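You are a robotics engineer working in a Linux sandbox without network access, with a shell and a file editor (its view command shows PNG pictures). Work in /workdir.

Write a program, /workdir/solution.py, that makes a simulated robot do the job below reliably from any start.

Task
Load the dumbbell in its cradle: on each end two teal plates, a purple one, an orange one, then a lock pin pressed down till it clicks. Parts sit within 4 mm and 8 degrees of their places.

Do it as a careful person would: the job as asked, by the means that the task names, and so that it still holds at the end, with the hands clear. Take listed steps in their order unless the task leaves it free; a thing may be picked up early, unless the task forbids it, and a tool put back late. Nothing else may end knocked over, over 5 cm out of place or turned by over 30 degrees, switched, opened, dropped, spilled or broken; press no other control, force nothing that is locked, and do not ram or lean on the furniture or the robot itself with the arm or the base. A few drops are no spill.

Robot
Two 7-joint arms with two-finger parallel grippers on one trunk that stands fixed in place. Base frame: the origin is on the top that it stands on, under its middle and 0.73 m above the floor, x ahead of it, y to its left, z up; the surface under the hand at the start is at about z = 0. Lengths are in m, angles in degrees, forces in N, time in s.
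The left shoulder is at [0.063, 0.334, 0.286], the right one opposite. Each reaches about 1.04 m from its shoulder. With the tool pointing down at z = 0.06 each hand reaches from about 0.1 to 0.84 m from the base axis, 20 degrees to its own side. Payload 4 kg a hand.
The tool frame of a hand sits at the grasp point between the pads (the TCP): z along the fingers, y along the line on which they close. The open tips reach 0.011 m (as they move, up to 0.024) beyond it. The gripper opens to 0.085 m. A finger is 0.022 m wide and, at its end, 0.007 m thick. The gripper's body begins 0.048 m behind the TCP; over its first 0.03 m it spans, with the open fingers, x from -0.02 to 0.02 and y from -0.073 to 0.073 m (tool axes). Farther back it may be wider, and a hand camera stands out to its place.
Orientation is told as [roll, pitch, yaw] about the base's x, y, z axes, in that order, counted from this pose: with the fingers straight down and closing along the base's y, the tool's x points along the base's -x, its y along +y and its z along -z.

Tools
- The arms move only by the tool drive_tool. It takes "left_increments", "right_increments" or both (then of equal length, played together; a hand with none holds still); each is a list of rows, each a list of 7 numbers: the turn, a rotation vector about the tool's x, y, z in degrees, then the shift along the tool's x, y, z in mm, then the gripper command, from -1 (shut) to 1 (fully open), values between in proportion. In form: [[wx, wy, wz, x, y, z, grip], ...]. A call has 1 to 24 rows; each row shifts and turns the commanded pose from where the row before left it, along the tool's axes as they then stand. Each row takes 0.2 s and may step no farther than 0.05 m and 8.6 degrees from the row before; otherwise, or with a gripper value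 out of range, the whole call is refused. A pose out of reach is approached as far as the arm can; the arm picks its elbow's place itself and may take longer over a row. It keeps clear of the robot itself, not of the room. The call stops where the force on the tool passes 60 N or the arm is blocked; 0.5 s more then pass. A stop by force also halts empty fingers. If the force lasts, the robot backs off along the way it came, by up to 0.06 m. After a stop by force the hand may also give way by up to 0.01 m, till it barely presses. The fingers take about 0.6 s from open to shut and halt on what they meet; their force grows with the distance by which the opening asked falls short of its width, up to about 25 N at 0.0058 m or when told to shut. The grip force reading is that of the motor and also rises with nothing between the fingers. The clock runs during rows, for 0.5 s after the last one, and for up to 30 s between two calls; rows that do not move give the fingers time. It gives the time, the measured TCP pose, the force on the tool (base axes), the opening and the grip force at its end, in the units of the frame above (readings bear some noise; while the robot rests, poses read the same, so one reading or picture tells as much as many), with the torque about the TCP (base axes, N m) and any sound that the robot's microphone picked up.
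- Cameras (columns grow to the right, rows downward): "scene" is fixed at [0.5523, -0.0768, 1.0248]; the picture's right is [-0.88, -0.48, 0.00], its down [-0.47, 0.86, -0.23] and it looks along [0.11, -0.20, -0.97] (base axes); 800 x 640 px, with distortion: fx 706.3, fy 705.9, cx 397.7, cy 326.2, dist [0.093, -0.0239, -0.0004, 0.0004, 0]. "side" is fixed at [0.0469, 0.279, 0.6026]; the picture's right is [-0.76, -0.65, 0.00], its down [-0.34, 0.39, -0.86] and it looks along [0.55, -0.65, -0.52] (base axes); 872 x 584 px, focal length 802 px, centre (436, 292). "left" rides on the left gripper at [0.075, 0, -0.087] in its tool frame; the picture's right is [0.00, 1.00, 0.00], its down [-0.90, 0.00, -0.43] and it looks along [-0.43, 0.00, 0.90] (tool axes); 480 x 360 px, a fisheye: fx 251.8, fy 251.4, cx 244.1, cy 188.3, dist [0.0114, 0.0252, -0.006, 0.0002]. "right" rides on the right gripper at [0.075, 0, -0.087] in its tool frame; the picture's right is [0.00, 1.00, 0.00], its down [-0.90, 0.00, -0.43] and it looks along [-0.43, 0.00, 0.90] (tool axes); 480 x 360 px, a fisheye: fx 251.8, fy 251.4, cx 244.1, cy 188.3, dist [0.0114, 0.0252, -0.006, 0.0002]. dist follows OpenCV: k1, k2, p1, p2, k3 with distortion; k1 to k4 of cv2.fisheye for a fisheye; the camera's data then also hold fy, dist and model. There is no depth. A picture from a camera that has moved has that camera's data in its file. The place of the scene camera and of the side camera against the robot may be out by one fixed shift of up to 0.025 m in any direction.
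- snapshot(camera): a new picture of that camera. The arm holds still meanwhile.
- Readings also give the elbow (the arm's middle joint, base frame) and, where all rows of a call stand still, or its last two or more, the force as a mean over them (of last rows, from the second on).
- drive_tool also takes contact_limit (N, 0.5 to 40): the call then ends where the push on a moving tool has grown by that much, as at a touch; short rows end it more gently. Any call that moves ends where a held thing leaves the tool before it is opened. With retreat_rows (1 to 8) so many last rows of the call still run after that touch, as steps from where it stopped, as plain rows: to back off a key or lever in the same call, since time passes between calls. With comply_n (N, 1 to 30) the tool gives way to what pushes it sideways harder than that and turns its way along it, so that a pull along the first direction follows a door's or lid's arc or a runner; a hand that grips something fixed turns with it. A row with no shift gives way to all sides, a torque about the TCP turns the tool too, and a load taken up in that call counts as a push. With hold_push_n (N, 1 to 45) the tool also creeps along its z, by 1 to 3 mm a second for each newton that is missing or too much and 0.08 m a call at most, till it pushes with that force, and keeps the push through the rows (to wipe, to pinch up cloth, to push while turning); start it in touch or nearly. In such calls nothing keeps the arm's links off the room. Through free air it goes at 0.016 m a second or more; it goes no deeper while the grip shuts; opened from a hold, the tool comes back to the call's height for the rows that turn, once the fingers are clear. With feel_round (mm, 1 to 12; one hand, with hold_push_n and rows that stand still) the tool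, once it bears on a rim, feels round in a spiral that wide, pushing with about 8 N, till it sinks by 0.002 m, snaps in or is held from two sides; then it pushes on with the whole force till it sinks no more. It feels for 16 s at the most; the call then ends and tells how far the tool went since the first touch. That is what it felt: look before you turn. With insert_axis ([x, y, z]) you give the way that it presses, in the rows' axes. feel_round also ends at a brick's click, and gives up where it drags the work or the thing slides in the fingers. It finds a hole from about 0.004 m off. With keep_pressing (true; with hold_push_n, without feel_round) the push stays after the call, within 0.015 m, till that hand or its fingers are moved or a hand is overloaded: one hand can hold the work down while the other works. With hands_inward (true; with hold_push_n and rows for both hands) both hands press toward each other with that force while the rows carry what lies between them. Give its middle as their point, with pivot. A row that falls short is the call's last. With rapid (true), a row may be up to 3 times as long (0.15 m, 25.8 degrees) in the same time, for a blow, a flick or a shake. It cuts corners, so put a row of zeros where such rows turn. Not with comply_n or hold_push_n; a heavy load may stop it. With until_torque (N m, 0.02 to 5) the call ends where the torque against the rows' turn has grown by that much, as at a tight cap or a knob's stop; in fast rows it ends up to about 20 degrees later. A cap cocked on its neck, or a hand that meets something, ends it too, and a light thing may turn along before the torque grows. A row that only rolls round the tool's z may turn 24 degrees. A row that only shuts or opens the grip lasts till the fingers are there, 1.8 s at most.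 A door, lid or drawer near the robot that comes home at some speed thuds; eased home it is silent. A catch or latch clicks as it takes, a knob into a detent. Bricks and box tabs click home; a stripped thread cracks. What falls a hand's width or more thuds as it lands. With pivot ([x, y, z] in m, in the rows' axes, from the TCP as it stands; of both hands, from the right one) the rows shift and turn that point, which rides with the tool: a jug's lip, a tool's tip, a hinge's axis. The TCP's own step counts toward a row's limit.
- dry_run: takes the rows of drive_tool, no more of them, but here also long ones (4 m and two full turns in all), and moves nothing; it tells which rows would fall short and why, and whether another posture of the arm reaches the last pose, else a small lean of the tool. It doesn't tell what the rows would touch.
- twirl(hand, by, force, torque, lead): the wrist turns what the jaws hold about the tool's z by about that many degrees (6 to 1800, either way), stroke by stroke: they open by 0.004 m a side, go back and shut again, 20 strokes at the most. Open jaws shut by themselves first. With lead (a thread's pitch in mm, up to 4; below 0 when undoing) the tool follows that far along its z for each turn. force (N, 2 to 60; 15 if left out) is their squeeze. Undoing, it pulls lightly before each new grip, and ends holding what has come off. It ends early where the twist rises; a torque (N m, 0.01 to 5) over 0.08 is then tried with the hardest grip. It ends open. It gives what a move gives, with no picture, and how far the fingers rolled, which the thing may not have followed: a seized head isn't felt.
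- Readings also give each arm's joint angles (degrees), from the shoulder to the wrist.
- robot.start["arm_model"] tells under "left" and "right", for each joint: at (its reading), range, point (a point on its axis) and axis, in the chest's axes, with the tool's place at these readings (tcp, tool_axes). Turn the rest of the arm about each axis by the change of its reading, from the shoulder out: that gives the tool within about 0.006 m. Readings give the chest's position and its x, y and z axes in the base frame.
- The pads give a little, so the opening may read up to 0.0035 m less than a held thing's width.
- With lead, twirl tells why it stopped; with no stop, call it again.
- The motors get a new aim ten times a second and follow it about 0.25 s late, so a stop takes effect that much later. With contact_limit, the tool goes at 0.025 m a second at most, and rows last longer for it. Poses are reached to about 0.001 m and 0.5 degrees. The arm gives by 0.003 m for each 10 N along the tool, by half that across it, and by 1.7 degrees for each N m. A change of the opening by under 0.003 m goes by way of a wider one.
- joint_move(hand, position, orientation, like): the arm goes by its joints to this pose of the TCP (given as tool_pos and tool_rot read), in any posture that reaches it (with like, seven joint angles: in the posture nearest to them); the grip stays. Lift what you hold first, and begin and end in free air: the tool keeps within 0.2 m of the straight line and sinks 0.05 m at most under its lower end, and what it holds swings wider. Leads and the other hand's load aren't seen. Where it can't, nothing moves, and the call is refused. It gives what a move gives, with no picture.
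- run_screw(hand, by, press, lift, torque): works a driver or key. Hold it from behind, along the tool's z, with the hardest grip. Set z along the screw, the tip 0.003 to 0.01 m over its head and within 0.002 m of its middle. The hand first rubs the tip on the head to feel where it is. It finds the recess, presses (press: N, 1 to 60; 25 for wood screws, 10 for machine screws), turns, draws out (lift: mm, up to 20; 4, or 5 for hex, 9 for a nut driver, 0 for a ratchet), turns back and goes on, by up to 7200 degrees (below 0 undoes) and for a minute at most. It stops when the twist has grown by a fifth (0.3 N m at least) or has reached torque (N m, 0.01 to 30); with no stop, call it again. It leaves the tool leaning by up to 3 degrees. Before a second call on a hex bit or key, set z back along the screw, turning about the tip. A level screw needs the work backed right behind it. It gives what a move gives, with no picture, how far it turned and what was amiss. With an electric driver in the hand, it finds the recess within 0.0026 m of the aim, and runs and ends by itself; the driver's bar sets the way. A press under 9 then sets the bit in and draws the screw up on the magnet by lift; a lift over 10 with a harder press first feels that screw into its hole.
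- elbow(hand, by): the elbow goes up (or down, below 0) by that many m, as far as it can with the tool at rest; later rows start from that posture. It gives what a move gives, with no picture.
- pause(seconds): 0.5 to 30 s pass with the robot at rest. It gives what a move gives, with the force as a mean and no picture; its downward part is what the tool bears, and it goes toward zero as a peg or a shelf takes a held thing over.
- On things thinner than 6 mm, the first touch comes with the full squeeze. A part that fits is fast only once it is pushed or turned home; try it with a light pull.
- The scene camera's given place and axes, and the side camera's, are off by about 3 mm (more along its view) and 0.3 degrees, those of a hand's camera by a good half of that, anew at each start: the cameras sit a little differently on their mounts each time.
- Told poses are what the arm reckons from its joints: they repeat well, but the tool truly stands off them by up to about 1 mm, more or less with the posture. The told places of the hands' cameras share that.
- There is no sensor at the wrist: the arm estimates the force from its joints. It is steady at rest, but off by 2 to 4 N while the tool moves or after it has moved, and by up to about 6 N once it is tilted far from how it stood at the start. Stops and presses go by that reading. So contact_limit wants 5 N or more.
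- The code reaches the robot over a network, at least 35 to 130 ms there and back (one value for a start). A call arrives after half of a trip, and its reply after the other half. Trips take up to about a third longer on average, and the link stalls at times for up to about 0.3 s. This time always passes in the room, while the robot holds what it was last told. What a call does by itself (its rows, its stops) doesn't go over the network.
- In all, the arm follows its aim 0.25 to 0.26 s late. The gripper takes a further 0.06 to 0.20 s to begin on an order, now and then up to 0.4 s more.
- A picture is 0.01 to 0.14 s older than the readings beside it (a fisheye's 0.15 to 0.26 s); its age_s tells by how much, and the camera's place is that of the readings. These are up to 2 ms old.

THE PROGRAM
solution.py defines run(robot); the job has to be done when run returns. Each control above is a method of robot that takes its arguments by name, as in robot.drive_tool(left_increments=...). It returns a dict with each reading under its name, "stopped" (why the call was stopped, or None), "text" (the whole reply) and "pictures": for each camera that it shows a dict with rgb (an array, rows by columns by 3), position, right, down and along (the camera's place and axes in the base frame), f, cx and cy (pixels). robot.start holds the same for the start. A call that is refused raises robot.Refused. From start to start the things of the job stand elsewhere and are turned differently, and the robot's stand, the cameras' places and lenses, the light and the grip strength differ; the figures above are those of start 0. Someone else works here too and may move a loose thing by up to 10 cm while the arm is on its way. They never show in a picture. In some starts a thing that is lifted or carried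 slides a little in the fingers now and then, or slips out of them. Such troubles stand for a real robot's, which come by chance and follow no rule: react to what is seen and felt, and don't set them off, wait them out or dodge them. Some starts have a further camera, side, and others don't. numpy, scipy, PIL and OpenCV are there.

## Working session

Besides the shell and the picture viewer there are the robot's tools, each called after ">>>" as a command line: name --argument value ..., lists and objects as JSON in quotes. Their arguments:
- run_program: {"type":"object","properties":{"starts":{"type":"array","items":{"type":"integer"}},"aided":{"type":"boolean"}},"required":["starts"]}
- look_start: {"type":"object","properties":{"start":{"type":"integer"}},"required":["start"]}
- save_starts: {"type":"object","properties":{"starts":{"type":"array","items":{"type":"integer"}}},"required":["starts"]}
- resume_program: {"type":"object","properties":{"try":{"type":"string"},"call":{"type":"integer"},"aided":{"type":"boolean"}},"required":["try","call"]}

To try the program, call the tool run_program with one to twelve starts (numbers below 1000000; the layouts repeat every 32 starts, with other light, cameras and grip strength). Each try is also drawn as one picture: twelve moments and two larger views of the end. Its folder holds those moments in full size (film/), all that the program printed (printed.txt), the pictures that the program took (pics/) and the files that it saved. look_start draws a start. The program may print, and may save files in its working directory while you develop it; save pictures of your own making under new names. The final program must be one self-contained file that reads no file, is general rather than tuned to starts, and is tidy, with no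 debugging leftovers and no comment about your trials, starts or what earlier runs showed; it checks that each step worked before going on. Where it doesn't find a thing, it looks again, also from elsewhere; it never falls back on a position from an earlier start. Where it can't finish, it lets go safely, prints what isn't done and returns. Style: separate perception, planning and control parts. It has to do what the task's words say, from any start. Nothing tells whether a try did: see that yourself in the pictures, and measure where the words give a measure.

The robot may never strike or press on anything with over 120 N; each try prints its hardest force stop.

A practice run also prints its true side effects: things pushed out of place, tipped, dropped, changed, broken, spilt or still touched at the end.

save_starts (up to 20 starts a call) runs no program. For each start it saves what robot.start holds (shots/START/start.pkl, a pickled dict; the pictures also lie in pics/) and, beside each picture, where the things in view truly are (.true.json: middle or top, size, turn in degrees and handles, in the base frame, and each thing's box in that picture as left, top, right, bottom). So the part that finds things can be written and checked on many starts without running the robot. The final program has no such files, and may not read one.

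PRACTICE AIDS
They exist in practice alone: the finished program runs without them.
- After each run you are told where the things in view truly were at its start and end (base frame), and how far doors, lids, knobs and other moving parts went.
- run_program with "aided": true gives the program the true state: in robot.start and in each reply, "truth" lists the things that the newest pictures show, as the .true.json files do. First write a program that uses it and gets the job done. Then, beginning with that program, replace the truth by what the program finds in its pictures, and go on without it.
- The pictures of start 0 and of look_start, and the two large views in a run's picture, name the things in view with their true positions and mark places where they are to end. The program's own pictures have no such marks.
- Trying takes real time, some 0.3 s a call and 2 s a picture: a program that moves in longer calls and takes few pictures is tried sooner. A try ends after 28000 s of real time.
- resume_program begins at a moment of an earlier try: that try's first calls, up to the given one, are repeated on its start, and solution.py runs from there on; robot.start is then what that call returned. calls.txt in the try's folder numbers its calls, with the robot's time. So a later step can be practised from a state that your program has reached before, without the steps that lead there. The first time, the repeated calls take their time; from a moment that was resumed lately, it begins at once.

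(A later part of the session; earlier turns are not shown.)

```bash
cd /workdir; cat src/00_head.py src/10_geometry.py src/20_shapes.py
```

```text
"""Loads the adjustable dumbbell: the bar into its cradle, four plates on each end, two lock pins."""

import functools
import itertools

import cv2
import numpy as np
from scipy import ndimage
from scipy.spatial import ConvexHull
from scipy.spatial.transform import Rotation
# ======================================================================================
# Geometry: poses are 4 x 4 matrices, shapes are lists of convex solids
# ======================================================================================

MM = 0.001
X, Y, Z = np.eye(3)


def unit(v):
    v = np.asarray(v, float)
    return v / (np.linalg.norm(v, axis=-1, keepdims=True) + 1e-12)


def turn(axis, degrees):
    return Rotation.from_rotvec(unit(axis) * np.radians(degrees)).as_matrix()


def pose(position=(0, 0, 0), axes=None):
    result = np.eye(4)
    result[:3, 3] = position
    if axes is not None:
        result[:3, :3] = axes
    return result


def inverse(frame):
    return pose(-frame[:3, :3].T @ frame[:3, 3], frame[:3, :3].T)


def apply(frame, points):
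    return np.asarray(points, float) @ frame[:3, :3].T + frame[:3, 3]


def shifted(frame, offset):
    return pose(frame[:3, 3] + offset, frame[:3, :3])


def turned(frame, axis, degrees, pivot=None):
    """The frame after a turn about an axis through the pivot (its own origin if none)."""
    pivot = frame[:3, 3] if pivot is None else np.asarray(pivot)
    rotation = turn(axis, degrees)
    return pose(pivot + rotation @ (frame[:3, 3] - pivot), rotation @ frame[:3, :3])


def twist_pose(twist):
    """A pose from a shift (m) and a rotation vector (rad)."""
    return pose(twist[:3], Rotation.from_rotvec(twist[3:]).as_matrix())


def pose_twist(frame):
    return np.r_[frame[:3, 3], Rotation.from_matrix(frame[:3, :3]).as_rotvec()]


def separation(a, b):
    """Distance (m) and angle (degrees) between two poses."""
    twist = pose_twist(inverse(a) @ b)
    return np.linalg.norm(twist[:3]), np.degrees(np.linalg.norm(twist[3:]))


def angle_between(a, b):
    return np.degrees(np.arccos(np.clip(unit(a) @ unit(b), -1, 1)))


def axes_from(z, y):
    """Right-handed axes with this z, and y as near as can be to the given one."""
    z = unit(z)
    y = unit(y - (y @ z) * z)
    return np.column_stack([np.cross(y, z), y, z])


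def axes_along(x):
    """Right-handed axes with this x, and z as near to upright as can be."""
    x = unit(x)
    y = unit(np.cross(Z if abs(x[2]) < 0.99 else Y, x))
    return np.column_stack([x, y, np.cross(x, y)])


def heading(degrees):
    return turn(Z, degrees)[:, 0]


def bearing(direction):
    return np.degrees(np.arctan2(direction[1], direction[0]))


def wrapped(degrees, period=360.0):
    return (degrees + period / 2) % period - period / 2


class Solid:
    """A convex body of one material."""

    def __init__(self, corners, material=None):
        self.corners = np.asarray(corners, float)
        self.material = material
        hull = ConvexHull(self.corners)
        planes, face = np.unique(hull.equations.round(7), axis=0, return_inverse=True)
        face = face.ravel()
        self.normals, self.offsets = planes[:, :3], -planes[:, 3]
        own, slot = np.indices(hull.neighbors.shape).reshape(2, -1)
        other = hull.neighbors[own, slot]
        keep = (own < other) & (face[own] != face[other])
        own, slot, other = own[keep], slot[keep], other[keep]
        self.edge_faces = np.column_stack([face[own], face[other]])
        self.edge_from = self.corners[hull.simplices[own, (slot + 1) % 3]]
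        self.edge_to = self.corners[hull.simplices[own, (slot + 2) % 3]]
        self.triangles = self.corners[hull.simplices]
        self.centre = self.corners.mean(0)
        self.radius = np.linalg.norm(self.corners - self.centre, axis=1).max()

    def distance(self, points):
        """A lower bound of the distance to each point; negative inside."""
        return (points @ self.normals.T - self.offsets).max(-1)

    def entry(self, origin, rays):
        """How far each unit ray runs till it meets the solid; infinite where it misses."""
        result = np.full(len(rays), np.inf)
        towards = self.centre - origin
        near = towards @ towards - (rays @ towards) ** 2 < self.radius ** 2
        if near.any():
            slope = rays[near] @ self.normals.T
            slope[np.abs(slope) < 1e-12] = 1e-12
            reach = (self.offsets - self.normals @ origin) / slope
            enter = np.where(slope < 0, reach, -np.inf).max(1)
            leave = np.where(slope > 0, reach, np.inf).min(1)
            result[near] = np.where((enter < leave) & (enter > 0), enter, np.inf)
        return result

    def _along_edges(self, chosen, spacing):
        start, step = self.edge_from[chosen], self.edge_to[chosen] - self.edge_from[chosen]
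        length = np.linalg.norm(step, axis=1)
        ends = np.cumsum(length)
        places = np.arange(spacing / 2, ends[-1] if len(ends) else 0, spacing)
        index = np.searchsorted(ends, places)
        share = 1 - (ends[index] - places) / length[index]
        return start[index] + share[:, None] * step[index], unit(step[index])

    def outline(self, eye, spacing):
        """Points of the outline as seen from the eye, and the outward direction at each."""
        facing = self.normals @ eye > self.offsets
        points, tangents = self._along_edges(np.not_equal(*facing[self.edge_faces.T]), spacing)
        outward = unit(np.cross(tangents, points - eye))
        return points, outward * np.sign(((points - self.centre) * outward).sum(1))[:, None]

    def skin(self, spacing):
        """Points that cover the surface."""
        points = [self.corners, self._along_edges(slice(None), spacing)[0]]
        for a, b, c in self.triangles:
            count = int(max(np.linalg.norm(b - a), np.linalg.norm(c - a)) / spacing) + 1
            u, v = np.mgrid[1:count, 1:count].reshape(2, -1, 1) / count
            points.append((a + u * (b - a) + v * (c - a))[(u + v < 1)[:, 0]])
        points = np.vstack(points)
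        _, first = np.unique(np.floor(points / spacing), axis=0, return_index=True)
        return points[first]


def box(xs, ys, zs, material=None):
    """A box from its ranges in mm."""
    return Solid(np.array(list(itertools.product(xs, ys, zs))) * MM, material)


def prism(xs, section, material=None):
    """A convex (y, z) section drawn out along x; in mm."""
    return Solid(np.array([(x, y, z) for x in xs for y, z in section]) * MM, material)


def lathe(profile, material=None, sides=40):
    """A convex (x, radius) profile turned about the x axis; in mm."""
    angles = np.arange(sides) * 2 * np.pi / sides
    return Solid(np.array([(x, r * np.cos(a), r * np.sin(a))
                           for x, r in profile for a in angles]) * MM, material)


class Spot:
    """The round mouth of a hole in a solid's surface; in mm."""

    def __init__(self, centre, normal, radius, material):
        self.centre, self.normal = np.array(centre, float) * MM, unit(normal)
        self.radius, self.material = radius * MM, material

    def outline(self, eye, spacing):
        if unit(eye - self.centre) @ self.normal < 0.45:
            return np.empty((0, 3)), np.empty((0, 3))
        count = max(12, int(2 * np.pi * self.radius / spacing))
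        angles = np.arange(count) * 2 * np.pi / count
        _, u, v = axes_along(self.normal).T
        outward = np.outer(np.cos(angles), u) + np.outer(np.sin(angles), v)
        points = self.centre + self.radius * outward
        across = unit(np.cross(np.cross(self.normal, outward), points - eye))
        return points, across * np.sign((across * outward).sum(1))[:, None]


class Shape:
    """Solids and the spots on them, in a frame of their own."""

    def __init__(self, solids, spots=()):
        self.solids, self.spots = solids, spots
        corners = np.vstack([solid.corners for solid in solids])
        self.low, self.high = corners.min(0), corners.max(0)

    def skin(self):
        return np.vstack([solid.skin(4 * MM) for solid in self.solids])


class Thing:
    """A shape at a pose in the base frame."""

    def __init__(self, kind, shape, frame):
        self.kind, self.shape, self.frame = kind, shape, frame

    @property
    def position(self):
        return self.frame[:3, 3]

    @property
    def axis(self):
        return self.frame[:3, 0]

    def at(self, frame):
        return Thing(self.kind, self.shape, frame)

    def clearance(self, points, enough):
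        """The least distance from the points, or `enough` where they are farther off."""
        local = apply(inverse(self.frame), points)
        local = local[((local > self.shape.low - enough) & (local < self.shape.high + enough)).all(1)]
        if not len(local):
            return enough
        return min(enough, *(solid.distance(local).min() for solid in self.shape.solids))

    def cast(self, eye, rays):
        """For each ray, how far it runs to this thing and the material that it meets."""
        origin, local = apply(inverse(self.frame), eye), rays @ self.frame[:3, :3]
        depths = np.array([solid.entry(origin, local) for solid in self.shape.solids])
        materials = np.array([solid.material or "" for solid in self.shape.solids])
        return depths.min(0), materials[depths.argmin(0)]
# ======================================================================================
# The shapes of the kit and of the gripper (sizes in mm, named lengths in m)
# ======================================================================================

LOADING_ORDER = ("teal", "teal", "purple", "orange")
PLATE_RADIUS = {"teal": 44 * MM, "purple": 34.5 * MM, "orange": 27.5 * MM}
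PLATE_THICKNESS = {"teal": 12 * MM, "purple": 10 * MM, "orange": 8 * MM}
SEAT_HEIGHT = 59 * MM                           # the bar's axis over the bench, in the cradle
COLLAR_FACE, PIN_HOLE, BAR_END = 54.5 * MM, 106.5 * MM, 123 * MM      # from the bar's middle
SLEEVE_RADIUS = 10 * MM
PIN_HEAD, PIN_SHAFT, PIN_RADIUS = 17 * MM, 25 * MM, 9 * MM
RACK_FLOOR = 10 * MM
RACK_SLOTS = (-90, -45, 0, 45)
RACK_HOLE = np.array([90, 0, 38]) * MM


def mirrored(values, side):
    return [side * value for value in values]


def plate_shape(colour):
    radius, half, bevel = PLATE_RADIUS[colour] / MM, PLATE_THICKNESS[colour] / MM / 2, 1.5
    return Shape([lathe([(-half, radius - bevel), (bevel - half, radius),
                         (half - bevel, radius), (half, radius - bevel)], colour)])


def bar_shape():
    """x runs along the bar; z points out of the faces marked TOP."""
    key = [(-14, 14), (14, 14), (14, -6), (6, -14), (-6, -14), (-14, -6)]
    solids, spots = [lathe([(-32, 13), (32, 13)], "black", 24)], []
    for side in (-1, 1):
        solids += [prism(mirrored((32, 50), side), key, "steel"),
                   lathe([(side * 50, 20), (side * COLLAR_FACE / MM, 20)], "steel", 32),
                   lathe([(side * 54, 10), (side * 121, 10), (side * 123, 8)], "steel", 24)]
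        spots += [Spot((side * PIN_HOLE / MM, 0, up * 9.8), up * Z, 2.9, "hole") for up in (-1, 1)]
    return Shape(solids, spots)


def pin_shape():
    """The origin is the middle of the head; x points to the tip."""
    half, tip = PIN_HEAD / MM / 2, (PIN_HEAD / 2 + PIN_SHAFT) / MM
    return Shape([lathe([(-half, 7.8), (1.2 - half, 9), (half, 9)], "red", 24),
                  lathe([(half, 2.5), (tip - 2.5, 2.5), (tip, 1.2)], "steel", 12)])


def notched_post(xs, half_width, floor, seat, top, material):
    """Two cheeks and a sill round the notch that takes one of the bar's blocks."""
    solids = [box(xs, (-half_width, half_width), (floor, seat - 14), material)]
    for side in (-1, 1):
        cheek = [(6.5, seat - 14), (15.5, seat - 5), (half_width, seat - 5), (half_width, seat - 14)]
        horn = [(15.5, seat - 5), (15.5, top - 3), (18, top), (half_width, top), (half_width, seat - 5)]
        solids += [prism(xs, [(side * y, z) for y, z in part], material) for part in (cheek, horn)]
    return solids


def cradle_shape():
    solids = [box((-99, 99), (-54, 54), (0, 12), "black")]
    for side in (-1, 1):
        solids.append(box(mirrored((99, 121), side), (-11.5, 11.5), (0, 4), "black"))
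        solids += notched_post(mirrored((34, 48), side), 30, 12, SEAT_HEIGHT / MM, 62, "black")
    return Shape(solids)


def rest_shape():
    solids = [box((-55, 55), (-30, 30), (3, 10), "wood")]
    for side in (-1, 1):
        solids += notched_post(mirrored((34, 48), side), 29, 10, 32, 37, "wood")
    return Shape(solids)


def rack_shape():
    """x points to the block that holds a pin."""
    solids = [box((-110, 110), (-30, 30), (3, 10), "wood"), box((78, 102), (-12, 12), (10, 38), "wood")]
    for slot in RACK_SLOTS:
        solids += [box((slot + side * 6.5, slot + side * 11), (-27, 27), (10, 19), "wood") for side in (-1, 1)]
    return Shape(solids, [Spot(RACK_HOLE / MM, Z, 3.2, "hole")])


SHAPES = {"bar": bar_shape(), "pin": pin_shape(), "cradle": cradle_shape(), "rest": rest_shape(),
          "rack": rack_shape(), **{colour: plate_shape(colour) for colour in PLATE_RADIUS}}


def make(kind, frame):
    return Thing(kind, SHAPES[kind], frame)


def finger_reach(gap):
    """How far the finger tips stand beyond the TCP at this opening."""
    return np.sqrt(0.0575 ** 2 - (gap / 2 - 0.0055) ** 2) - 0.033


@functools.lru_cache(maxsize=None)
def gripper_shape(gap_mm):
    """The fingers, their links and the gripper's body in the tool frame."""
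    h, tip = gap_mm / 2, finger_reach(gap_mm * MM) / MM
    crank = (62 - 5 * (1 - gap_mm / 85) ** 2, -89.5 + 24 * (1 - gap_mm / 85))

    def link(width, side, *joints):
        angles = np.arange(8) * np.pi / 4
        return prism((-width, width), [(side * (y + 6.5 * np.cos(a)), z + 6.5 * np.sin(a))
                                       for y, z in joints for a in angles])

    solids = []
    for side in (-1, 1):
        solids += [box((-11, 11), mirrored((h, h + 7.5), side), (tip - 38, tip), "black"),
                   prism((-7.5, 7.5), [(side * (h + y), tip + z) for y, z in
                                       ((7, -1), (13, -4), (14.5, -40), (7, -40))]),
                   link(13.5, side, (h + 7.7, tip - 44.5), (h + 25.7, tip - 51)),
                   link(19.5, side, (h + 7.7, tip - 51), (13.2, -77.5)),
                   link(13.5, side, (h + 25.7, tip - 51), crank)]
    body = [box((-19, 19), (-43, 43), (-140, -64)), box((-30, 30), (-38, 38), (-145, -72))]
    return Shape(solids + body)


def wrist_shape():
    """The camera, its bracket and the wrist in the tool frame."""
    housing = [(x, y, z) for y in (-23, 23) for x, z in ((54, -95), (96, -75), (112, -108), (70, -128))]
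    angles = np.arange(16) * np.pi / 8
    wrist = [(48 * np.cos(a), 48 * np.sin(a), z) for a in angles for z in (-125, -360)]
    return Shape([Solid(np.array(housing) * MM), Solid(np.array(wrist) * MM), box((30, 80), (-12, 12), (-150, -110))])


WRIST = wrist_shape()
```

```bash
cd /workdir; cat src/30_pictures.py src/40_search.py
```

```text
# ======================================================================================
# Perception, part 1: pictures, colours and fitting shapes to their outlines
# ======================================================================================

# Material: hue angle in the chroma plane, its tolerance (degrees) and the typical chroma.
HUES = {"teal": (180, 30, 0.16), "purple": (-67, 28, 0.16), "red": (2, 13, 0.25),
        "orange": (28, 11, 0.24), "wood": (46, 16, 0.11)}


class Camera:
    """The correction to a camera's told place, shared by all its pictures."""

    def __init__(self):
        self.correction = np.eye(4)


class View:
    """One picture, the lens it was taken with and the things known to stand in its way."""

    def __init__(self, picture, camera, blockers=()):
        self.camera, self.blockers = camera, list(blockers)
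        axes = np.column_stack([picture["right"], picture["down"], picture["along"]])
        self.told = pose(picture["position"], Rotation.from_matrix(axes).as_matrix())
        self.focal = np.array([picture["f"], picture.get("fy", picture["f"])])
        self.centre = np.array([picture["cx"], picture["cy"]])
        self.fisheye = picture.get("model") == "fisheye"
        self.distortion = np.asarray(picture.get("dist", np.zeros(5)), float)
        self.rgb = self._balanced(np.asarray(picture["rgb"], np.float32))
        self._maps = {}

    @staticmethod
    def _balanced(rgb):
        """The picture scaled so that the bench top is a neutral 1."""
        pixels = rgb[::3, ::3].reshape(-1, 3)
        value = pixels.max(1)
        pale = (value - pixels.min(1) < 0.25 * value) & (value > np.percentile(value, 55)) & (value < 250)
        return rgb / (np.median(pixels[pale], axis=0) if pale.sum() > 100 else np.float32(190))

    @property
    def frame(self):
        return self.told @ self.camera.correction

    @property
    def eye(self):
        return self.frame[:3, 3]

    def _lens(self, local):
        x, y, z = np.moveaxis(local, -1, 0)
        k = self.distortion
        if self.fisheye:
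            radius = np.hypot(x, y) + 1e-12
            angle = np.minimum(np.arctan2(radius, z), 1.6)
            gain = angle * np.polyval([*k[3::-1], 1], angle ** 2) / radius
            a, b = x * gain, y * gain
        else:
            z = np.maximum(z, 0.5 * np.hypot(x, y) + 1e-6)
            a, b = x / z, y / z
            r2 = a * a + b * b
            gain = np.polyval([k[4], k[1], k[0], 1], r2)
            a, b = (a * gain + 2 * k[2] * a * b + k[3] * (r2 + 2 * a * a),
                    b * gain + 2 * k[3] * a * b + k[2] * (r2 + 2 * b * b))
        return np.stack([a, b], -1) * self.focal + self.centre

    def project(self, points):
        return self._lens(apply(inverse(self.frame), points))

    def rays(self, pixels):
        """Unit directions, in the base frame, of what these pixels show."""
        pixels = np.asarray(pixels, float)
        flat = (pixels - self.centre) / self.focal
        for _ in range(8):
            radius = np.linalg.norm(flat, axis=-1, keepdims=True) + 1e-12
            if self.fisheye:
                local = np.concatenate([flat * np.sin(radius) / radius, np.cos(radius)], -1)
            else:
                local = np.concatenate([flat, np.ones_like(radius)], -1)
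            flat = flat + (pixels - self._lens(local)) / self.focal
        return unit(local) @ self.frame[:3, :3].T

    def on_level(self, pixels, height):
        rays = self.rays(pixels)
        return self.eye + rays * (height - self.eye[2]) / np.minimum(rays[..., 2:], -1e-3)

    def covers(self, pixels, margin=4):
        size = np.array(self.rgb.shape[1::-1])
        inside = ((pixels > margin) & (pixels < size - 1 - margin)).all(-1)
        if self.fisheye:
            inside &= np.linalg.norm(pixels - self.centre, axis=-1) < 1.05 * self.focal[0]
        return inside

    def sees(self, points, things):
        """Whether each point lies in the picture with none of the things in front of it."""
        depth = np.linalg.norm(points - self.eye, axis=1)
        rays = unit(points - self.eye)
        seen = self.covers(self.project(points))
        for thing in things:
            seen &= thing.cast(self.eye, rays)[0] > depth - 1.5 * MM
        return seen

    def map(self, material):
        """How much each pixel looks like the material, from 0 to 1."""
        if material not in self._maps:
            red, green, blue = np.moveaxis(cv2.GaussianBlur(self.rgb, (0, 0), 0.6), -1, 0)
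            total = red + green + blue + 0.05
            a, b = (red - green) / total, (green - blue) / total
            chroma = np.hypot(a, b)
            if material in HUES:
                hue, tolerance, typical = HUES[material]
                off = wrapped(np.degrees(np.arctan2(b, a)) - hue) / tolerance
                floor = 0.45 if material == "orange" else 0.2
                score = np.clip((chroma / typical - floor) / (0.9 - floor), 0, 1) * np.exp(-off ** 4)
            elif material == "edge":
                slope = np.hypot(*np.gradient(cv2.GaussianBlur(total / 3, (0, 0), 0.8)))
                score = cv2.GaussianBlur(np.clip((slope - 0.008) / 0.04, 0, 1), (0, 0), 1.0)
            else:
                neutral = np.clip((0.09 - chroma) / 0.04, 0, 1)
                level = (0.6 - total / 3) / 0.3 if material == "black" else (total / 3 - 0.4) / 0.3
                score = np.clip(level, 0, 1) * neutral
            self._maps[material] = score.astype(np.float32)
        return self._maps[material]

    @staticmethod
    def sample(image, pixels):
        """The image, interpolated at a 2-D or 1-D array of pixels."""
        grid = pixels.astype(np.float32).reshape(len(pixels), -1, 2)
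        values = cv2.remap(image, grid, None, cv2.INTER_LINEAR, borderMode=cv2.BORDER_REPLICATE)
        return values.reshape(pixels.shape[:-1] + image.shape[2:])


class Outline:
    """The stretches of a thing's outline that a view should show, and where it does show them."""

    STEP = 0.5

    def __init__(self, thing, view, others, reach):
        self.thing, self.view = thing, view
        self._predict(others)
        self.found = np.zeros(len(self.local), bool)
        self.targets = self.pixels.copy()
        for material in set(self.materials):
            self._search(np.flatnonzero(self.materials == material), material, reach)

    def _predict(self, others):
        thing, view = self.thing, self.view
        eye = apply(inverse(thing.frame), view.eye)
        pixel = np.linalg.norm(eye) / view.focal[0]
        local, outward, materials, on_spot = [], [], [], []
        for part in (*thing.shape.solids, *thing.shape.spots):
            if part.material:
                points, directions = part.outline(eye, 3 * pixel)
                local.append(points)
                outward.append(directions)
                materials += [part.material] * len(points)
                on_spot += [isinstance(part, Spot)] * len(points)
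        local, outward = np.vstack(local), np.vstack(outward) @ thing.frame[:3, :3].T
        materials, on_spot = np.array(materials, str), np.array(on_spot, bool)
        points = apply(thing.frame, local)
        others = [other for other in (*others, *view.blockers) if other is not thing]
        things = [thing, *others]
        beside = points + 2.5 * pixel * outward
        keep = view.sees(points + 0.3 * pixel * outward, [thing])
        keep &= view.sees(beside, others) & view.sees(points - 1.5 * pixel * outward, others)
        casts = [other.cast(view.eye, unit(beside - view.eye)) for other in things]
        depths, behind = np.array([c[0] for c in casts]), np.array([c[1] for c in casts])
        nearest = behind[depths.argmin(0), np.arange(len(points))]
        keep &= on_spot | np.isinf(depths.min(0)) | ((nearest != materials) & (nearest != ""))
        self.local, self.materials, self.on_spot = local[keep], materials[keep], on_spot[keep]
        points, outward = points[keep], outward[keep]
        self.pixels = view.project(points)
        along = view.project(points + 1e-4 * np.cross(outward, unit(points - view.eye))) - self.pixels
        normals = unit(np.column_stack([along[:, 1], -along[:, 0]]))
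        side = ((view.project(points + 1e-4 * outward) - self.pixels) * normals).sum(1)
        self.normals = normals * np.sign(side)[:, None]

    def _search(self, chosen, material, reach):
        """Looks along each normal for the step from the material to what lies behind it."""
        offsets = np.arange(-reach - 3, reach + 3.01, self.STEP)
        lines = self.pixels[chosen, None] + offsets[:, None] * self.normals[chosen, None]
        colour = View.sample(self.view.rgb, lines)
        kernel = np.array([1, 1, 1, 1, 0, -1, -1, -1, -1]) / 4
        contrast = ndimage.correlate1d(colour, kernel, axis=1, mode="nearest")
        if material == "steel":
            score = np.minimum(np.abs(contrast).mean(-1) / 0.25, 1.5)
        elif material == "hole":
            score = np.minimum(-contrast.mean(-1) / 0.3, 1.5)
        else:
            likeness = View.sample(self.view.map(material), lines)
            score = ndimage.correlate1d(likeness, kernel, axis=1, mode="nearest")
            score = score * (0.75 + np.minimum(np.abs(contrast).mean(-1), 0.25))
        rated = np.where(np.abs(offsets) <= reach, score * np.exp(-0.4 * (offsets / reach) ** 2), -1)
        rows, best = np.arange(len(chosen)), rated.argmax(1)
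        peak = (score[rows, best] >= score[rows, best - 1]) & (score[rows, best] >= score[rows, best + 1])
        self.found[chosen] = (score[rows, best] > 0.25) & (peak | (np.abs(offsets[best]) < reach - 1))
        window = best[:, None] + np.arange(-3, 4)
        slope = colour[rows[:, None], window - 1] - colour[rows[:, None], window + 1]
        weight = np.maximum((slope * contrast[rows, best][:, None]).sum(-1), 0) ** 2 + 1e-12
        offset = (weight * offsets[window]).sum(1) / weight.sum(1)
        self.targets[chosen] += offset[:, None] * self.normals[chosen]

    def errors(self, frame=None):
        """How far outside the predicted outline (pixels) each edge was found."""
        points = apply(self.thing.frame if frame is None else frame, self.local)
        return ((self.targets - self.view.project(points)) * self.normals).sum(1)

    def gradients(self):
        """How the outline moves (pixels) with a twist of the thing, and with one of the camera."""
        points = apply(self.thing.frame, self.local)
        pixels = self.view.project(points)
        pull = np.column_stack([((self.view.project(points + 1e-5 * axis) - pixels) * self.normals).sum(1)
                                for axis in np.eye(3)]) / 1e-5
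        own, seen = pull @ self.thing.frame[:3, :3], pull @ self.view.frame[:3, :3]
        in_camera = apply(inverse(self.view.frame), points)
        return (np.hstack([own, np.cross(self.local, own)]),
                -np.hstack([seen, np.cross(in_camera, seen)]))


def spread(shift, angle):
    """Standard deviations of a twist, from mm and degrees (one value, or one for each axis)."""
    return np.maximum(np.r_[np.ones(3) * shift * MM, np.ones(3) * np.radians(angle)], 1e-7)


def fit(things, views, spreads, others=(), reaches=(8, 5, 3, 2), camera_spread=None):
    """Moves the things (and, if asked, the views' camera) till their outlines match the views.

    Each spread tells how far a thing may be from its present pose, in its own axes.
    """
    camera = views[0].camera
    anchors = [thing.frame.copy() for thing in things]
    camera_anchor = camera.correction.copy()
    stiffness = 1 / np.concatenate([*spreads, spread(0, 0) if camera_spread is None else camera_spread]) ** 2
    for reach in reaches:
        outlines = [(index, Outline(thing, view, (*things, *others), reach))
                    for index, thing in enumerate(things) for view in views]
        outlines = [(index, outline) for index, outline in outlines if outline.found.any()]
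        for scale in (reach, reach / 2.5, max(reach / 5, 0.5)):
            drift = np.concatenate([*(pose_twist(inverse(a) @ t.frame) for a, t in zip(anchors, things)),
                                    pose_twist(inverse(camera_anchor) @ camera.correction)])
            normal, right = np.diag(stiffness), -stiffness * drift
            for index, outline in outlines:
                errors = outline.errors()
                weights = outline.found / (1 + (errors / scale) ** 2) ** 2
                weights = weights * np.where(outline.materials == "steel", 0.4, 1.0)
                jacobian = np.hstack(outline.gradients())
                slots = np.r_[6 * index:6 * index + 6, len(stiffness) - 6:len(stiffness)]
                normal[np.ix_(slots, slots)] += jacobian.T @ (jacobian * weights[:, None])
                right[slots] += jacobian.T @ (weights * errors)
            step = np.linalg.solve(normal, right).reshape(-1, 6)
            for thing, twist in zip(things, step):
                thing.frame = thing.frame @ twist_pose(twist)
            if camera_spread is not None:
                camera.correction = camera.correction @ twist_pose(step[-1])
# ======================================================================================
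# Perception, part 2: searching the views for a thing that may be anywhere on the bench
# ======================================================================================

def ring(radius, count, x=0.0):
    angles = np.arange(count) * 2 * np.pi / count
    return np.column_stack([np.full(count, x), radius * np.cos(angles), radius * np.sin(angles)])


def lattice(xs, ys, zs):
    return np.array(list(itertools.product(xs, ys, zs)), float) * MM


def border(half_x, half_y, z):
    return np.vstack([lattice(np.linspace(-half_x, half_x, 9), (-half_y, half_y), [z]),
                      lattice((-half_x, half_x), np.array([-0.5, 0.5]) * half_y, [z]).repeat(2, 0)])


def plate_pattern(colour):
    radius = PLATE_RADIUS[colour]
    return [(colour, np.vstack([ring(radius - 3 * MM, 16), ring(0.6 * radius, 6)]), 1.0),
            (colour, ring(radius + 6 * MM, 12), -0.4)]


SLEEVE_XS = (-116, -98, -80, -62, 62, 80, 98, 116)

# For each kind: points of its own frame, the material that they show, and whether it speaks
# for the thing (weight above 0) or against it. The first entry is the thing's main colour.
PATTERNS = {
    **{colour: plate_pattern(colour) for colour in PLATE_RADIUS},
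    "pin": [("red", np.vstack([ring(6.5 * MM, 5, 6 * MM), ring(6.5 * MM, 5, -6 * MM)]), 0.8),
            ("red", ring(16 * MM, 8), -0.4), ("edge", lattice((20, 25, 30), [0], [0]), 0.2)],
    "bar": [("black", lattice((-26, -13, 0, 13, 26), (-9, 0, 9), [0]), 0.45),
            ("black", lattice(SLEEVE_XS, (-4, 4), [0]), -0.7),
            ("edge", lattice(SLEEVE_XS, (-9.5, 9.5), [0]), 0.7), ("edge", lattice(SLEEVE_XS, (-19, 19), [0]), -0.25)],
    "cradle": [("black", np.vstack([border(93, 48, 12), lattice((-105, 105), (-7, 7), [4])]), 0.8),
               ("black", border(107, 62, 6), -0.7), ("edge", border(99, 54, 10), 0.4)],
    "rack": [("wood", border(104, 25, 10), 1.0), ("wood", border(117, 38, 8), -0.7)],
    "rest": [("wood", border(50, 25, 12), 1.0), ("wood", border(64, 40, 8), -0.7)],
}


def attitudes(pitches, yaw_span, yaw_step):
    """Axes whose x points up or down by the pitches, at all yaws."""
    return np.array([turn(Z, yaw) @ turn(Y, pitch) for pitch in pitches
                     for yaw in np.arange(0, yaw_span, yaw_step if abs(pitch) < 90 else yaw_span)])


STANDING = np.array([1.0, 1.0, 0.0, 0.0, 0.0, 1.0])
LOOSE = np.ones(6)

# For each kind: the heights (mm) and attitudes to try, and which of its six freedoms it has.
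POSTURES = {
    **{colour: (np.arange(5, 70, 10), attitudes((0, -35, 35, 90), 180, 20), LOOSE) for colour in PLATE_RADIUS},
    "pin": (np.array([9, 20, 33, 46, 62, 78]), attitudes((0, -90, 90), 360, 20), LOOSE),
    "bar": (np.array([20, 32, 45, 60]), attitudes([0], 180, 6), LOOSE * [1, 1, 1, 0, 0.5, 0.5]),
    "cradle": (np.array([0]), attitudes([0], 180, 10), STANDING),
    "rack": (np.array([0]), attitudes([0], 180, 10), STANDING),
    "rest": (np.array([0]), attitudes([0], 180, 10), STANDING),
}


class Search:
    """Rates poses by the colours that the views show at the points of a kind's pattern."""

    SHRINK = 2

    def __init__(self, views, low, high):
        self.views, self.low, self.high = views, low, high
        self.random = np.random.default_rng(0)
        self.rays, self.depths = [], []
        for view in views:
            rows, columns = np.mgrid[:view.rgb.shape[0]:self.SHRINK, :view.rgb.shape[1]:self.SHRINK]
            pixels = np.stack([columns, rows], -1)
            self.rays.append(view.rays(pixels.reshape(-1, 2)))
            self.depths.append(np.where(view.covers(pixels), np.float32(9), np.float32(0)))
            for blocker in view.blockers:
                self._cover(len(self.rays) - 1, blocker)

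    def _cover(self, index, thing):
        eye, rays, depth = self.views[index].eye, self.rays[index], self.depths[index].reshape(-1)
        towards = apply(thing.frame, (thing.shape.low + thing.shape.high) / 2) - eye
        radius = np.linalg.norm(thing.shape.high - thing.shape.low) / 2
        near = towards @ towards - (rays @ towards) ** 2 < radius ** 2
        depth[near] = np.minimum(depth[near], thing.cast(eye, rays[near])[0])

    def add(self, thing):
        """From now on, what lies in or behind this thing counts as unseen."""
        for index in range(len(self.views)):
            self._cover(index, thing)

    def evidence(self, material, points):
        """For each row of points: their mean likeness to the material, and the share of them in sight."""
        total, count = 0, 0
        for view, depth in zip(self.views, self.depths):
            pixels = view.project(points)
            column, row = np.moveaxis(np.rint(pixels / self.SHRINK).astype(int), -1, 0)
            nearest = depth[row.clip(0, depth.shape[0] - 1), column.clip(0, depth.shape[1] - 1)]
            seen = (np.linalg.norm(points - view.eye, axis=-1) < nearest + 2 * MM) & view.covers(pixels)
            total = total + (View.sample(view.map(material), pixels) * seen).sum(-1)
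            count = count + seen.sum(-1)
        return total / np.maximum(count, 1), count / (points.shape[-2] * len(self.views))

    def rate(self, kind, frames):
        score, sight = 0, None
        for material, points, weight in PATTERNS[kind]:
            placed = points @ frames[:, :3, :3].transpose(0, 2, 1) + frames[:, None, :3, 3]
            likeness, share = self.evidence(material, placed)
            score, sight = score + weight * likeness, share if sight is None else sight
        return score * np.minimum(sight / 0.25, 1)

    def _seeds(self, kind, most):
        """Places at which the views agree on the kind's main colour."""
        xs, ys = (np.arange(low, high, 7 * MM) for low, high in zip(self.low, self.high))
        reach = 15 * MM if kind in PLATE_RADIUS else 0
        offsets = np.vstack([np.eye(3), -np.eye(3)]) * reach if reach else np.zeros((1, 3))
        seeds, scores = [], []
        for height in POSTURES[kind][0]:
            places = np.stack(np.meshgrid(xs, ys, height * MM), -1).reshape(-1, 3)
            lift = np.maximum(0, 10 * MM - places[0, 2]) * Z
            likeness, share = self.evidence(PATTERNS[kind][0][0], places[:, None] + lift)
            places = places[(likeness > (0.15 if reach else 0.45)) & (share > 0)]
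            if len(places):
                likeness, _ = self.evidence(PATTERNS[kind][0][0], places[:, None] + lift + offsets)
                seeds.append(places)
                scores.append(likeness + 0.3 * self.random.random(len(places)))
        return np.vstack(seeds)[np.argsort(-np.concatenate(scores))[:most]] if seeds else np.empty((0, 3))

    def climb(self, kind, frames, shift=8 * MM, angle=np.radians(12)):
        """Each frame moved to a better rated one nearby, and their ratings."""
        count, tries = len(frames), 40
        for scale in (1, 1, 0.6, 0.6, 0.35, 0.2):
            twists = self.random.normal(size=(count, tries, 6)) * scale * POSTURES[kind][2]
            twists *= self.random.random((count, tries, 6)) < 0.6
            twists[:, 0] = 0
            steps = np.tile(np.eye(4), (count, tries, 1, 1))
            steps[..., :3, :3] = Rotation.from_rotvec(twists[..., 3:].reshape(-1, 3) * angle).as_matrix(
                ).reshape(count, tries, 3, 3)
            steps[..., :3, 3] = twists[..., :3] * shift
            trials = frames[:, None] @ steps
            scores = self.rate(kind, trials.reshape(-1, 4, 4)).reshape(count, tries)
            frames = trials[np.arange(count), scores.argmax(1)]
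        return frames, scores.max(1)

    def candidates(self, kind, count):
        """The best rated poses that differ from each other, best first, with their ratings."""
        axes = POSTURES[kind][1]
        seeds = self._seeds(kind, 12000 // len(axes))
        if not len(seeds):
            return []
        frames = np.tile(np.eye(4), (len(seeds), len(axes), 1, 1))
        frames[..., :3, :3], frames[..., :3, 3] = axes, seeds[:, None]
        frames = frames.reshape(-1, 4, 4)
        frames, _ = self._distinct(frames, self.rate(kind, frames), 2 * count)
        return list(zip(*self._distinct(*self.climb(kind, frames), count)))

    @staticmethod
    def _distinct(frames, scores, count):
        chosen, left = [], np.ones(len(frames), bool)
        while len(chosen) < count and left.any():
            best = np.flatnonzero(left)[scores[left].argmax()]
            chosen.append(best)
            left &= np.linalg.norm(frames[:, :3, 3] - frames[best, :3, 3], axis=1) > 16 * MM
        return frames[chosen], scores[chosen]
```

```bash
cd /workdir; cat src/50_reach.py src/60_arm.py dev/hooks.py dev/build.py dev/lib.py
```

```text
# ======================================================================================
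# Planning, part 1: what the arm can reach
# ======================================================================================

DOWN = np.diag([-1.0, 1.0, -1.0])
FULL_OPENING = 0.085
CAMERA_PLACE = np.array([0.075, 0.0, -0.087])
CAMERA_SIGHT = unit([-0.43, 0.0, 0.90])


def downward(yaw, lean=(0, 0, 0)):
    """Tool axes: fingers down at this yaw, then leant by a rotation vector (degrees)."""
    return Rotation.from_rotvec(lean, degrees=True).as_matrix() @ turn(Z, yaw) @ DOWN


def viewpoint(target, axes, distance):
    """The tool pose from which the hand's camera has the target in the middle of its picture."""
    return pose(target - axes @ (CAMERA_PLACE + distance * CAMERA_SIGHT), axes)


class Reach:
    """The arm as a shoulder, an elbow that is up and a wrist."""

    def __init__(self, start, hand):
        model = start["arm_model"][hand]
        chest = pose(start["chest position"], np.array(start["chest axes"]).T)
        joints = apply(chest, model["point"])
        self.shoulder = np.r_[joints[0, :2], joints[1, 2]]
        self.upper = np.linalg.norm(joints[3] - joints[1])
        self.fore = np.linalg.norm(joints[5] - joints[3])
        self.hand = np.linalg.norm(apply(chest, model["tcp"]) - joints[5])
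        self.limits = np.abs(model["range"]).max(1)

    def wrist(self, tool):
        return tool[:3, 3] - self.hand * tool[:3, 2]

    def _lean_and_yaw(self, tool):
        """The inverse of `downward`, with the yaw counted within the last joint's range."""
        lean = unit(np.cross(-Z, tool[:3, 2])) * angle_between(-Z, tool[:3, 2])
        level = Rotation.from_rotvec(-lean, degrees=True).as_matrix() @ tool[:3, :3] @ DOWN
        middle = bearing(self.wrist(tool) - self.shoulder) + 180
        return lean, middle + wrapped(bearing(level[:, 0]) - middle)

    def path(self, waypoints, step, swing=8.0):
        """Poses along straight lines, close enough to be rows; the wrist never rolls past its end."""
        poses = []
        for start, end in zip(waypoints, waypoints[1:]):
            (lean0, yaw0), (lean1, yaw1) = self._lean_and_yaw(start), self._lean_and_yaw(end)
            if abs(wrapped(yaw1 - yaw0)) < 20:
                yaw1 = yaw0 + wrapped(yaw1 - yaw0)
            shift = end[:3, 3] - start[:3, 3]
            angle = abs(yaw1 - yaw0) + np.linalg.norm(lean1 - lean0)
            count = int(np.ceil(max(np.linalg.norm(shift) / step, angle / swing, 1e-9)))
            poses += [pose(start[:3, 3] + share * shift,
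                           downward(yaw0 + share * (yaw1 - yaw0), lean0 + share * (lean1 - lean0)))
                      for share in np.arange(1, count + 1) / count]
        return poses
# ======================================================================================
# Control: one arm
# ======================================================================================

class Trouble(Exception):
    """A step did not go as planned."""


class Arm:
    """Moves one hand in the base frame and keeps its latest readings."""

    MAX_ROWS = 24

    def __init__(self, robot, hand):
        self.robot, self.hand = robot, hand
        self.reply = robot.start
        self.reach = Reach(robot.start, hand)
        self.camera = Camera()
        self.aim = self.tool
        self.opening = self.gap

    def _read(self, name):
        return np.array(self.reply[f"{self.hand}_{name}"], float)

    @property
    def tool(self):
        axes = Rotation.from_euler("xyz", self._read("tool_rot"), degrees=True).as_matrix()
        return pose(self._read("tool_pos"), axes @ DOWN)

    @property
    def force(self):
        return self._read("wrist_force")

    @property
    def gap(self):
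        return float(self._read("finger_gap"))

    @property
    def gripper(self):
        return Thing("gripper", gripper_shape(round(self.gap / MM)), self.tool)

    def _row(self, start, end):
        twist = pose_twist(inverse(start) @ end)
        command = np.clip(2 * self.opening / FULL_OPENING - 1, -1, 1)
        return [float(v) for v in (*np.degrees(twist[3:]), *(twist[:3] / MM), command)]

    def follow(self, poses, **options):
        """Drives through the poses, one row each. Returns why it stopped early, or None."""
        for first in range(0, len(poses), self.MAX_ROWS):
            batch = poses[first:first + self.MAX_ROWS]
            rows = [self._row(a, b) for a, b in zip([self.aim, *batch], batch)]
            self.reply = self.robot.drive_tool(**{f"{self.hand}_increments": rows}, **options)
            if self.reply["stopped"]:
                self.aim = self.tool
                return self.reply["stopped"]
            self.aim = batch[-1]
        return None

    def move(self, *waypoints, step=30 * MM, rest=0):
        """Moves through free air, then stands still for some rows."""
        poses = self.reach.path([self.aim, *waypoints], step)
        stopped = self.follow(poses + [poses[-1]] * rest)
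        if stopped:
            raise Trouble(f"the {self.hand} arm was stopped: {stopped}")
        off, askew = separation(self.tool, self.aim)
        if off > 8 * MM or askew > 4:
            self.aim = self.tool
            raise Trouble(f"the {self.hand} arm fell short by {off / MM:.0f} mm")

    def set_opening(self, opening):
        self.opening = opening
        self.follow([self.aim])

    def look(self, held=()):
        """A picture from the hand's camera; the arm has to be at rest."""
        picture = self.robot.snapshot(camera=self.hand)["pictures"][self.hand]
        return View(picture, self.camera, [self.gripper, *held])

# ---- dev hooks ----
import pickle as _pk, time as _tm
_SHOTS=[]
class _Spy:
    def __init__(s,r): s._r=r; s.start=r.start; s.start.setdefault('arm_model',_pk.load(open('/workdir/shots/0/start.pkl','rb'))['arm_model']) if 'arm_model' not in r.start else 0; s.Refused=r.Refused; s.state=r.start; s.n=0
    def __getattr__(s,name):
        f=getattr(s._r,name)
        def g(**k):
            r=f(**k); s.n+=1
            if name=='snapshot':
                p=dict(r['pictures'][k['camera']]);p['cam']=k['camera'];p['tag']='%d:%d'%(len(_SHOTS),s.n)
                p['state']={a:b for a,b in s.state.items() if a not in('pictures','arm_model')};p['truth']=r.get('truth')
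                _SHOTS.append(p); print('  [%d] shot %d %s'%(s.n,len(_SHOTS)-1,k['camera']),flush=True)
            elif name!='dry_run':
                s.state=r; h='left' if 'left_increments' in k else 'right'
                o={a:b for a,b in k.items() if 'incr' not in a}
                known=('time_s','left','right','chest')
                extra=[l for l in r['text'].split('\n') if not l.startswith(known)]
                print('  [%d] %s'%(s.n,name[:5]),len(k.get(h+'_increments',[])),o or '','t',r['time_s'],np.round(np.array(r[h+'_tool_pos'])*1e3,1).tolist(),r[h+'_tool_rot'],'F',r[h+'_wrist_force'],'T',r[h+'_torque'],'gap',round(r[h+'_finger_gap']*1e3,1),r[h+'_finger_force'],'q',[round(q) for q in r[h+'_joint angles']],*extra,flush=True)
            return r
        return g
_run=run
def run(robot):
    t=_tm.time()
    try: _run(_Spy(robot))
    finally:
        _pk.dump(_SHOTS,open('shots.pkl','wb')); print('real time %.0f s, cpu %.0f s'%(_tm.time()-t,_tm.process_time()))
import glob,sys
parts=[open(f).read().strip('\n') for f in sorted(glob.glob('/workdir/src/*.py'))]
s='\n\n\n'.join(parts)+'\n'
for f in sys.argv[1:]:
    if f!='--dev': s+='\n'+open(f).read()
if '--dev' in sys.argv: s+=open('/workdir/dev/hooks.py').read()
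open('/workdir/solution.py','w').write(s)
compile(s,'solution.py','exec');print(len(s.split('\n')),'lines')
import sys,glob,pickle,json,os
sys.path.insert(0,'/workdir/dev')
for f in sorted(glob.glob('/workdir/src/*.py')):
    exec(compile(open(f).read(),f,'exec'))
from mont import mont
from cam import load,truth
def tool_of(st,h='right'):
    return pose(st[h+'_tool_pos'],Rotation.from_euler('xyz',st[h+'_tool_rot'],degrees=True).as_matrix()@np.diag([-1.,1,-1]))
def shots(run): return pickle.load(open(glob.glob(f'/workdir/runs/{run}*/shots.pkl')[0],'rb'))
def img(v,s=1):
    im=np.clip(v.rgb[:,:,::-1]*190,0,255).astype(np.uint8)
    return cv2.resize(im,None,fx=s,fy=s,interpolation=cv2.INTER_CUBIC) if s!=1 else im.copy()
def dots(im,px,s,col,r=1):
    for p in px:
        if np.all(np.abs(p)<1e4): cv2.circle(im,tuple(np.round(((p+.5)*s-.5)*16).astype(int).tolist()),int(r*16),col,-1,cv2.LINE_AA,4)
def wire(im,v,t,s,col=(0,255,0),hide=True):
    for so in t.shape.solids:
        if len(so.normals)<14: P=so._along_edges(slice(None),1.5*MM)[0]
        else: P=so.outline(apply(inverse(t.frame),v.eye),1.5*MM)[0]
        P=apply(t.frame,P)
        if hide and len(P): P=P[v.sees(P,[t])]
        dots(im,v.project(P),s,col,.7)
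    for sp in t.shape.spots:
        dots(im,v.project(apply(t.frame,sp.outline(apply(inverse(t.frame),v.eye),MM)[0])),s,(0,255,255),.7)
def orthov(v,frame,x0,x1,y0,y1,res=.2,grid=10):
    xs=np.arange(x0,x1,res);ys=np.arange(y1,y0,-res);A,B=np.meshgrid(xs,ys)
    px=v.project(apply(frame,np.stack([A,B,0*A],-1)*MM)).astype(np.float32)
    im=cv2.remap(img(v),px,None,cv2.INTER_CUBIC)
    im=(255*(im/255.)**.7).astype(np.uint8)
    o=im.copy()
    for g in np.arange(np.ceil(x0/grid)*grid,x1,grid):
        c=int(round((g-x0)/res));o[:,min(c,o.shape[1]-1)]=(0,255,0)
    for g in np.arange(np.ceil(y0/grid)*grid,y1,grid):
        r=int(round((y1-g)/res));o[min(r,o.shape[0]-1)]=(0,255,0)
    im=cv2.addWeighted(im,.7,o,.3,0)
    for g in np.arange(np.ceil(x0/grid)*grid,x1,grid): cv2.putText(im,'%d'%g,(int((g-x0)/res)-8,10),0,.35,(0,255,255))
    for g in np.arange(np.ceil(y0/grid)*grid,y1,grid): cv2.putText(im,'%d'%g,(0,int((y1-g)/res)+3),0,.35,(0,255,255))
    return im
```

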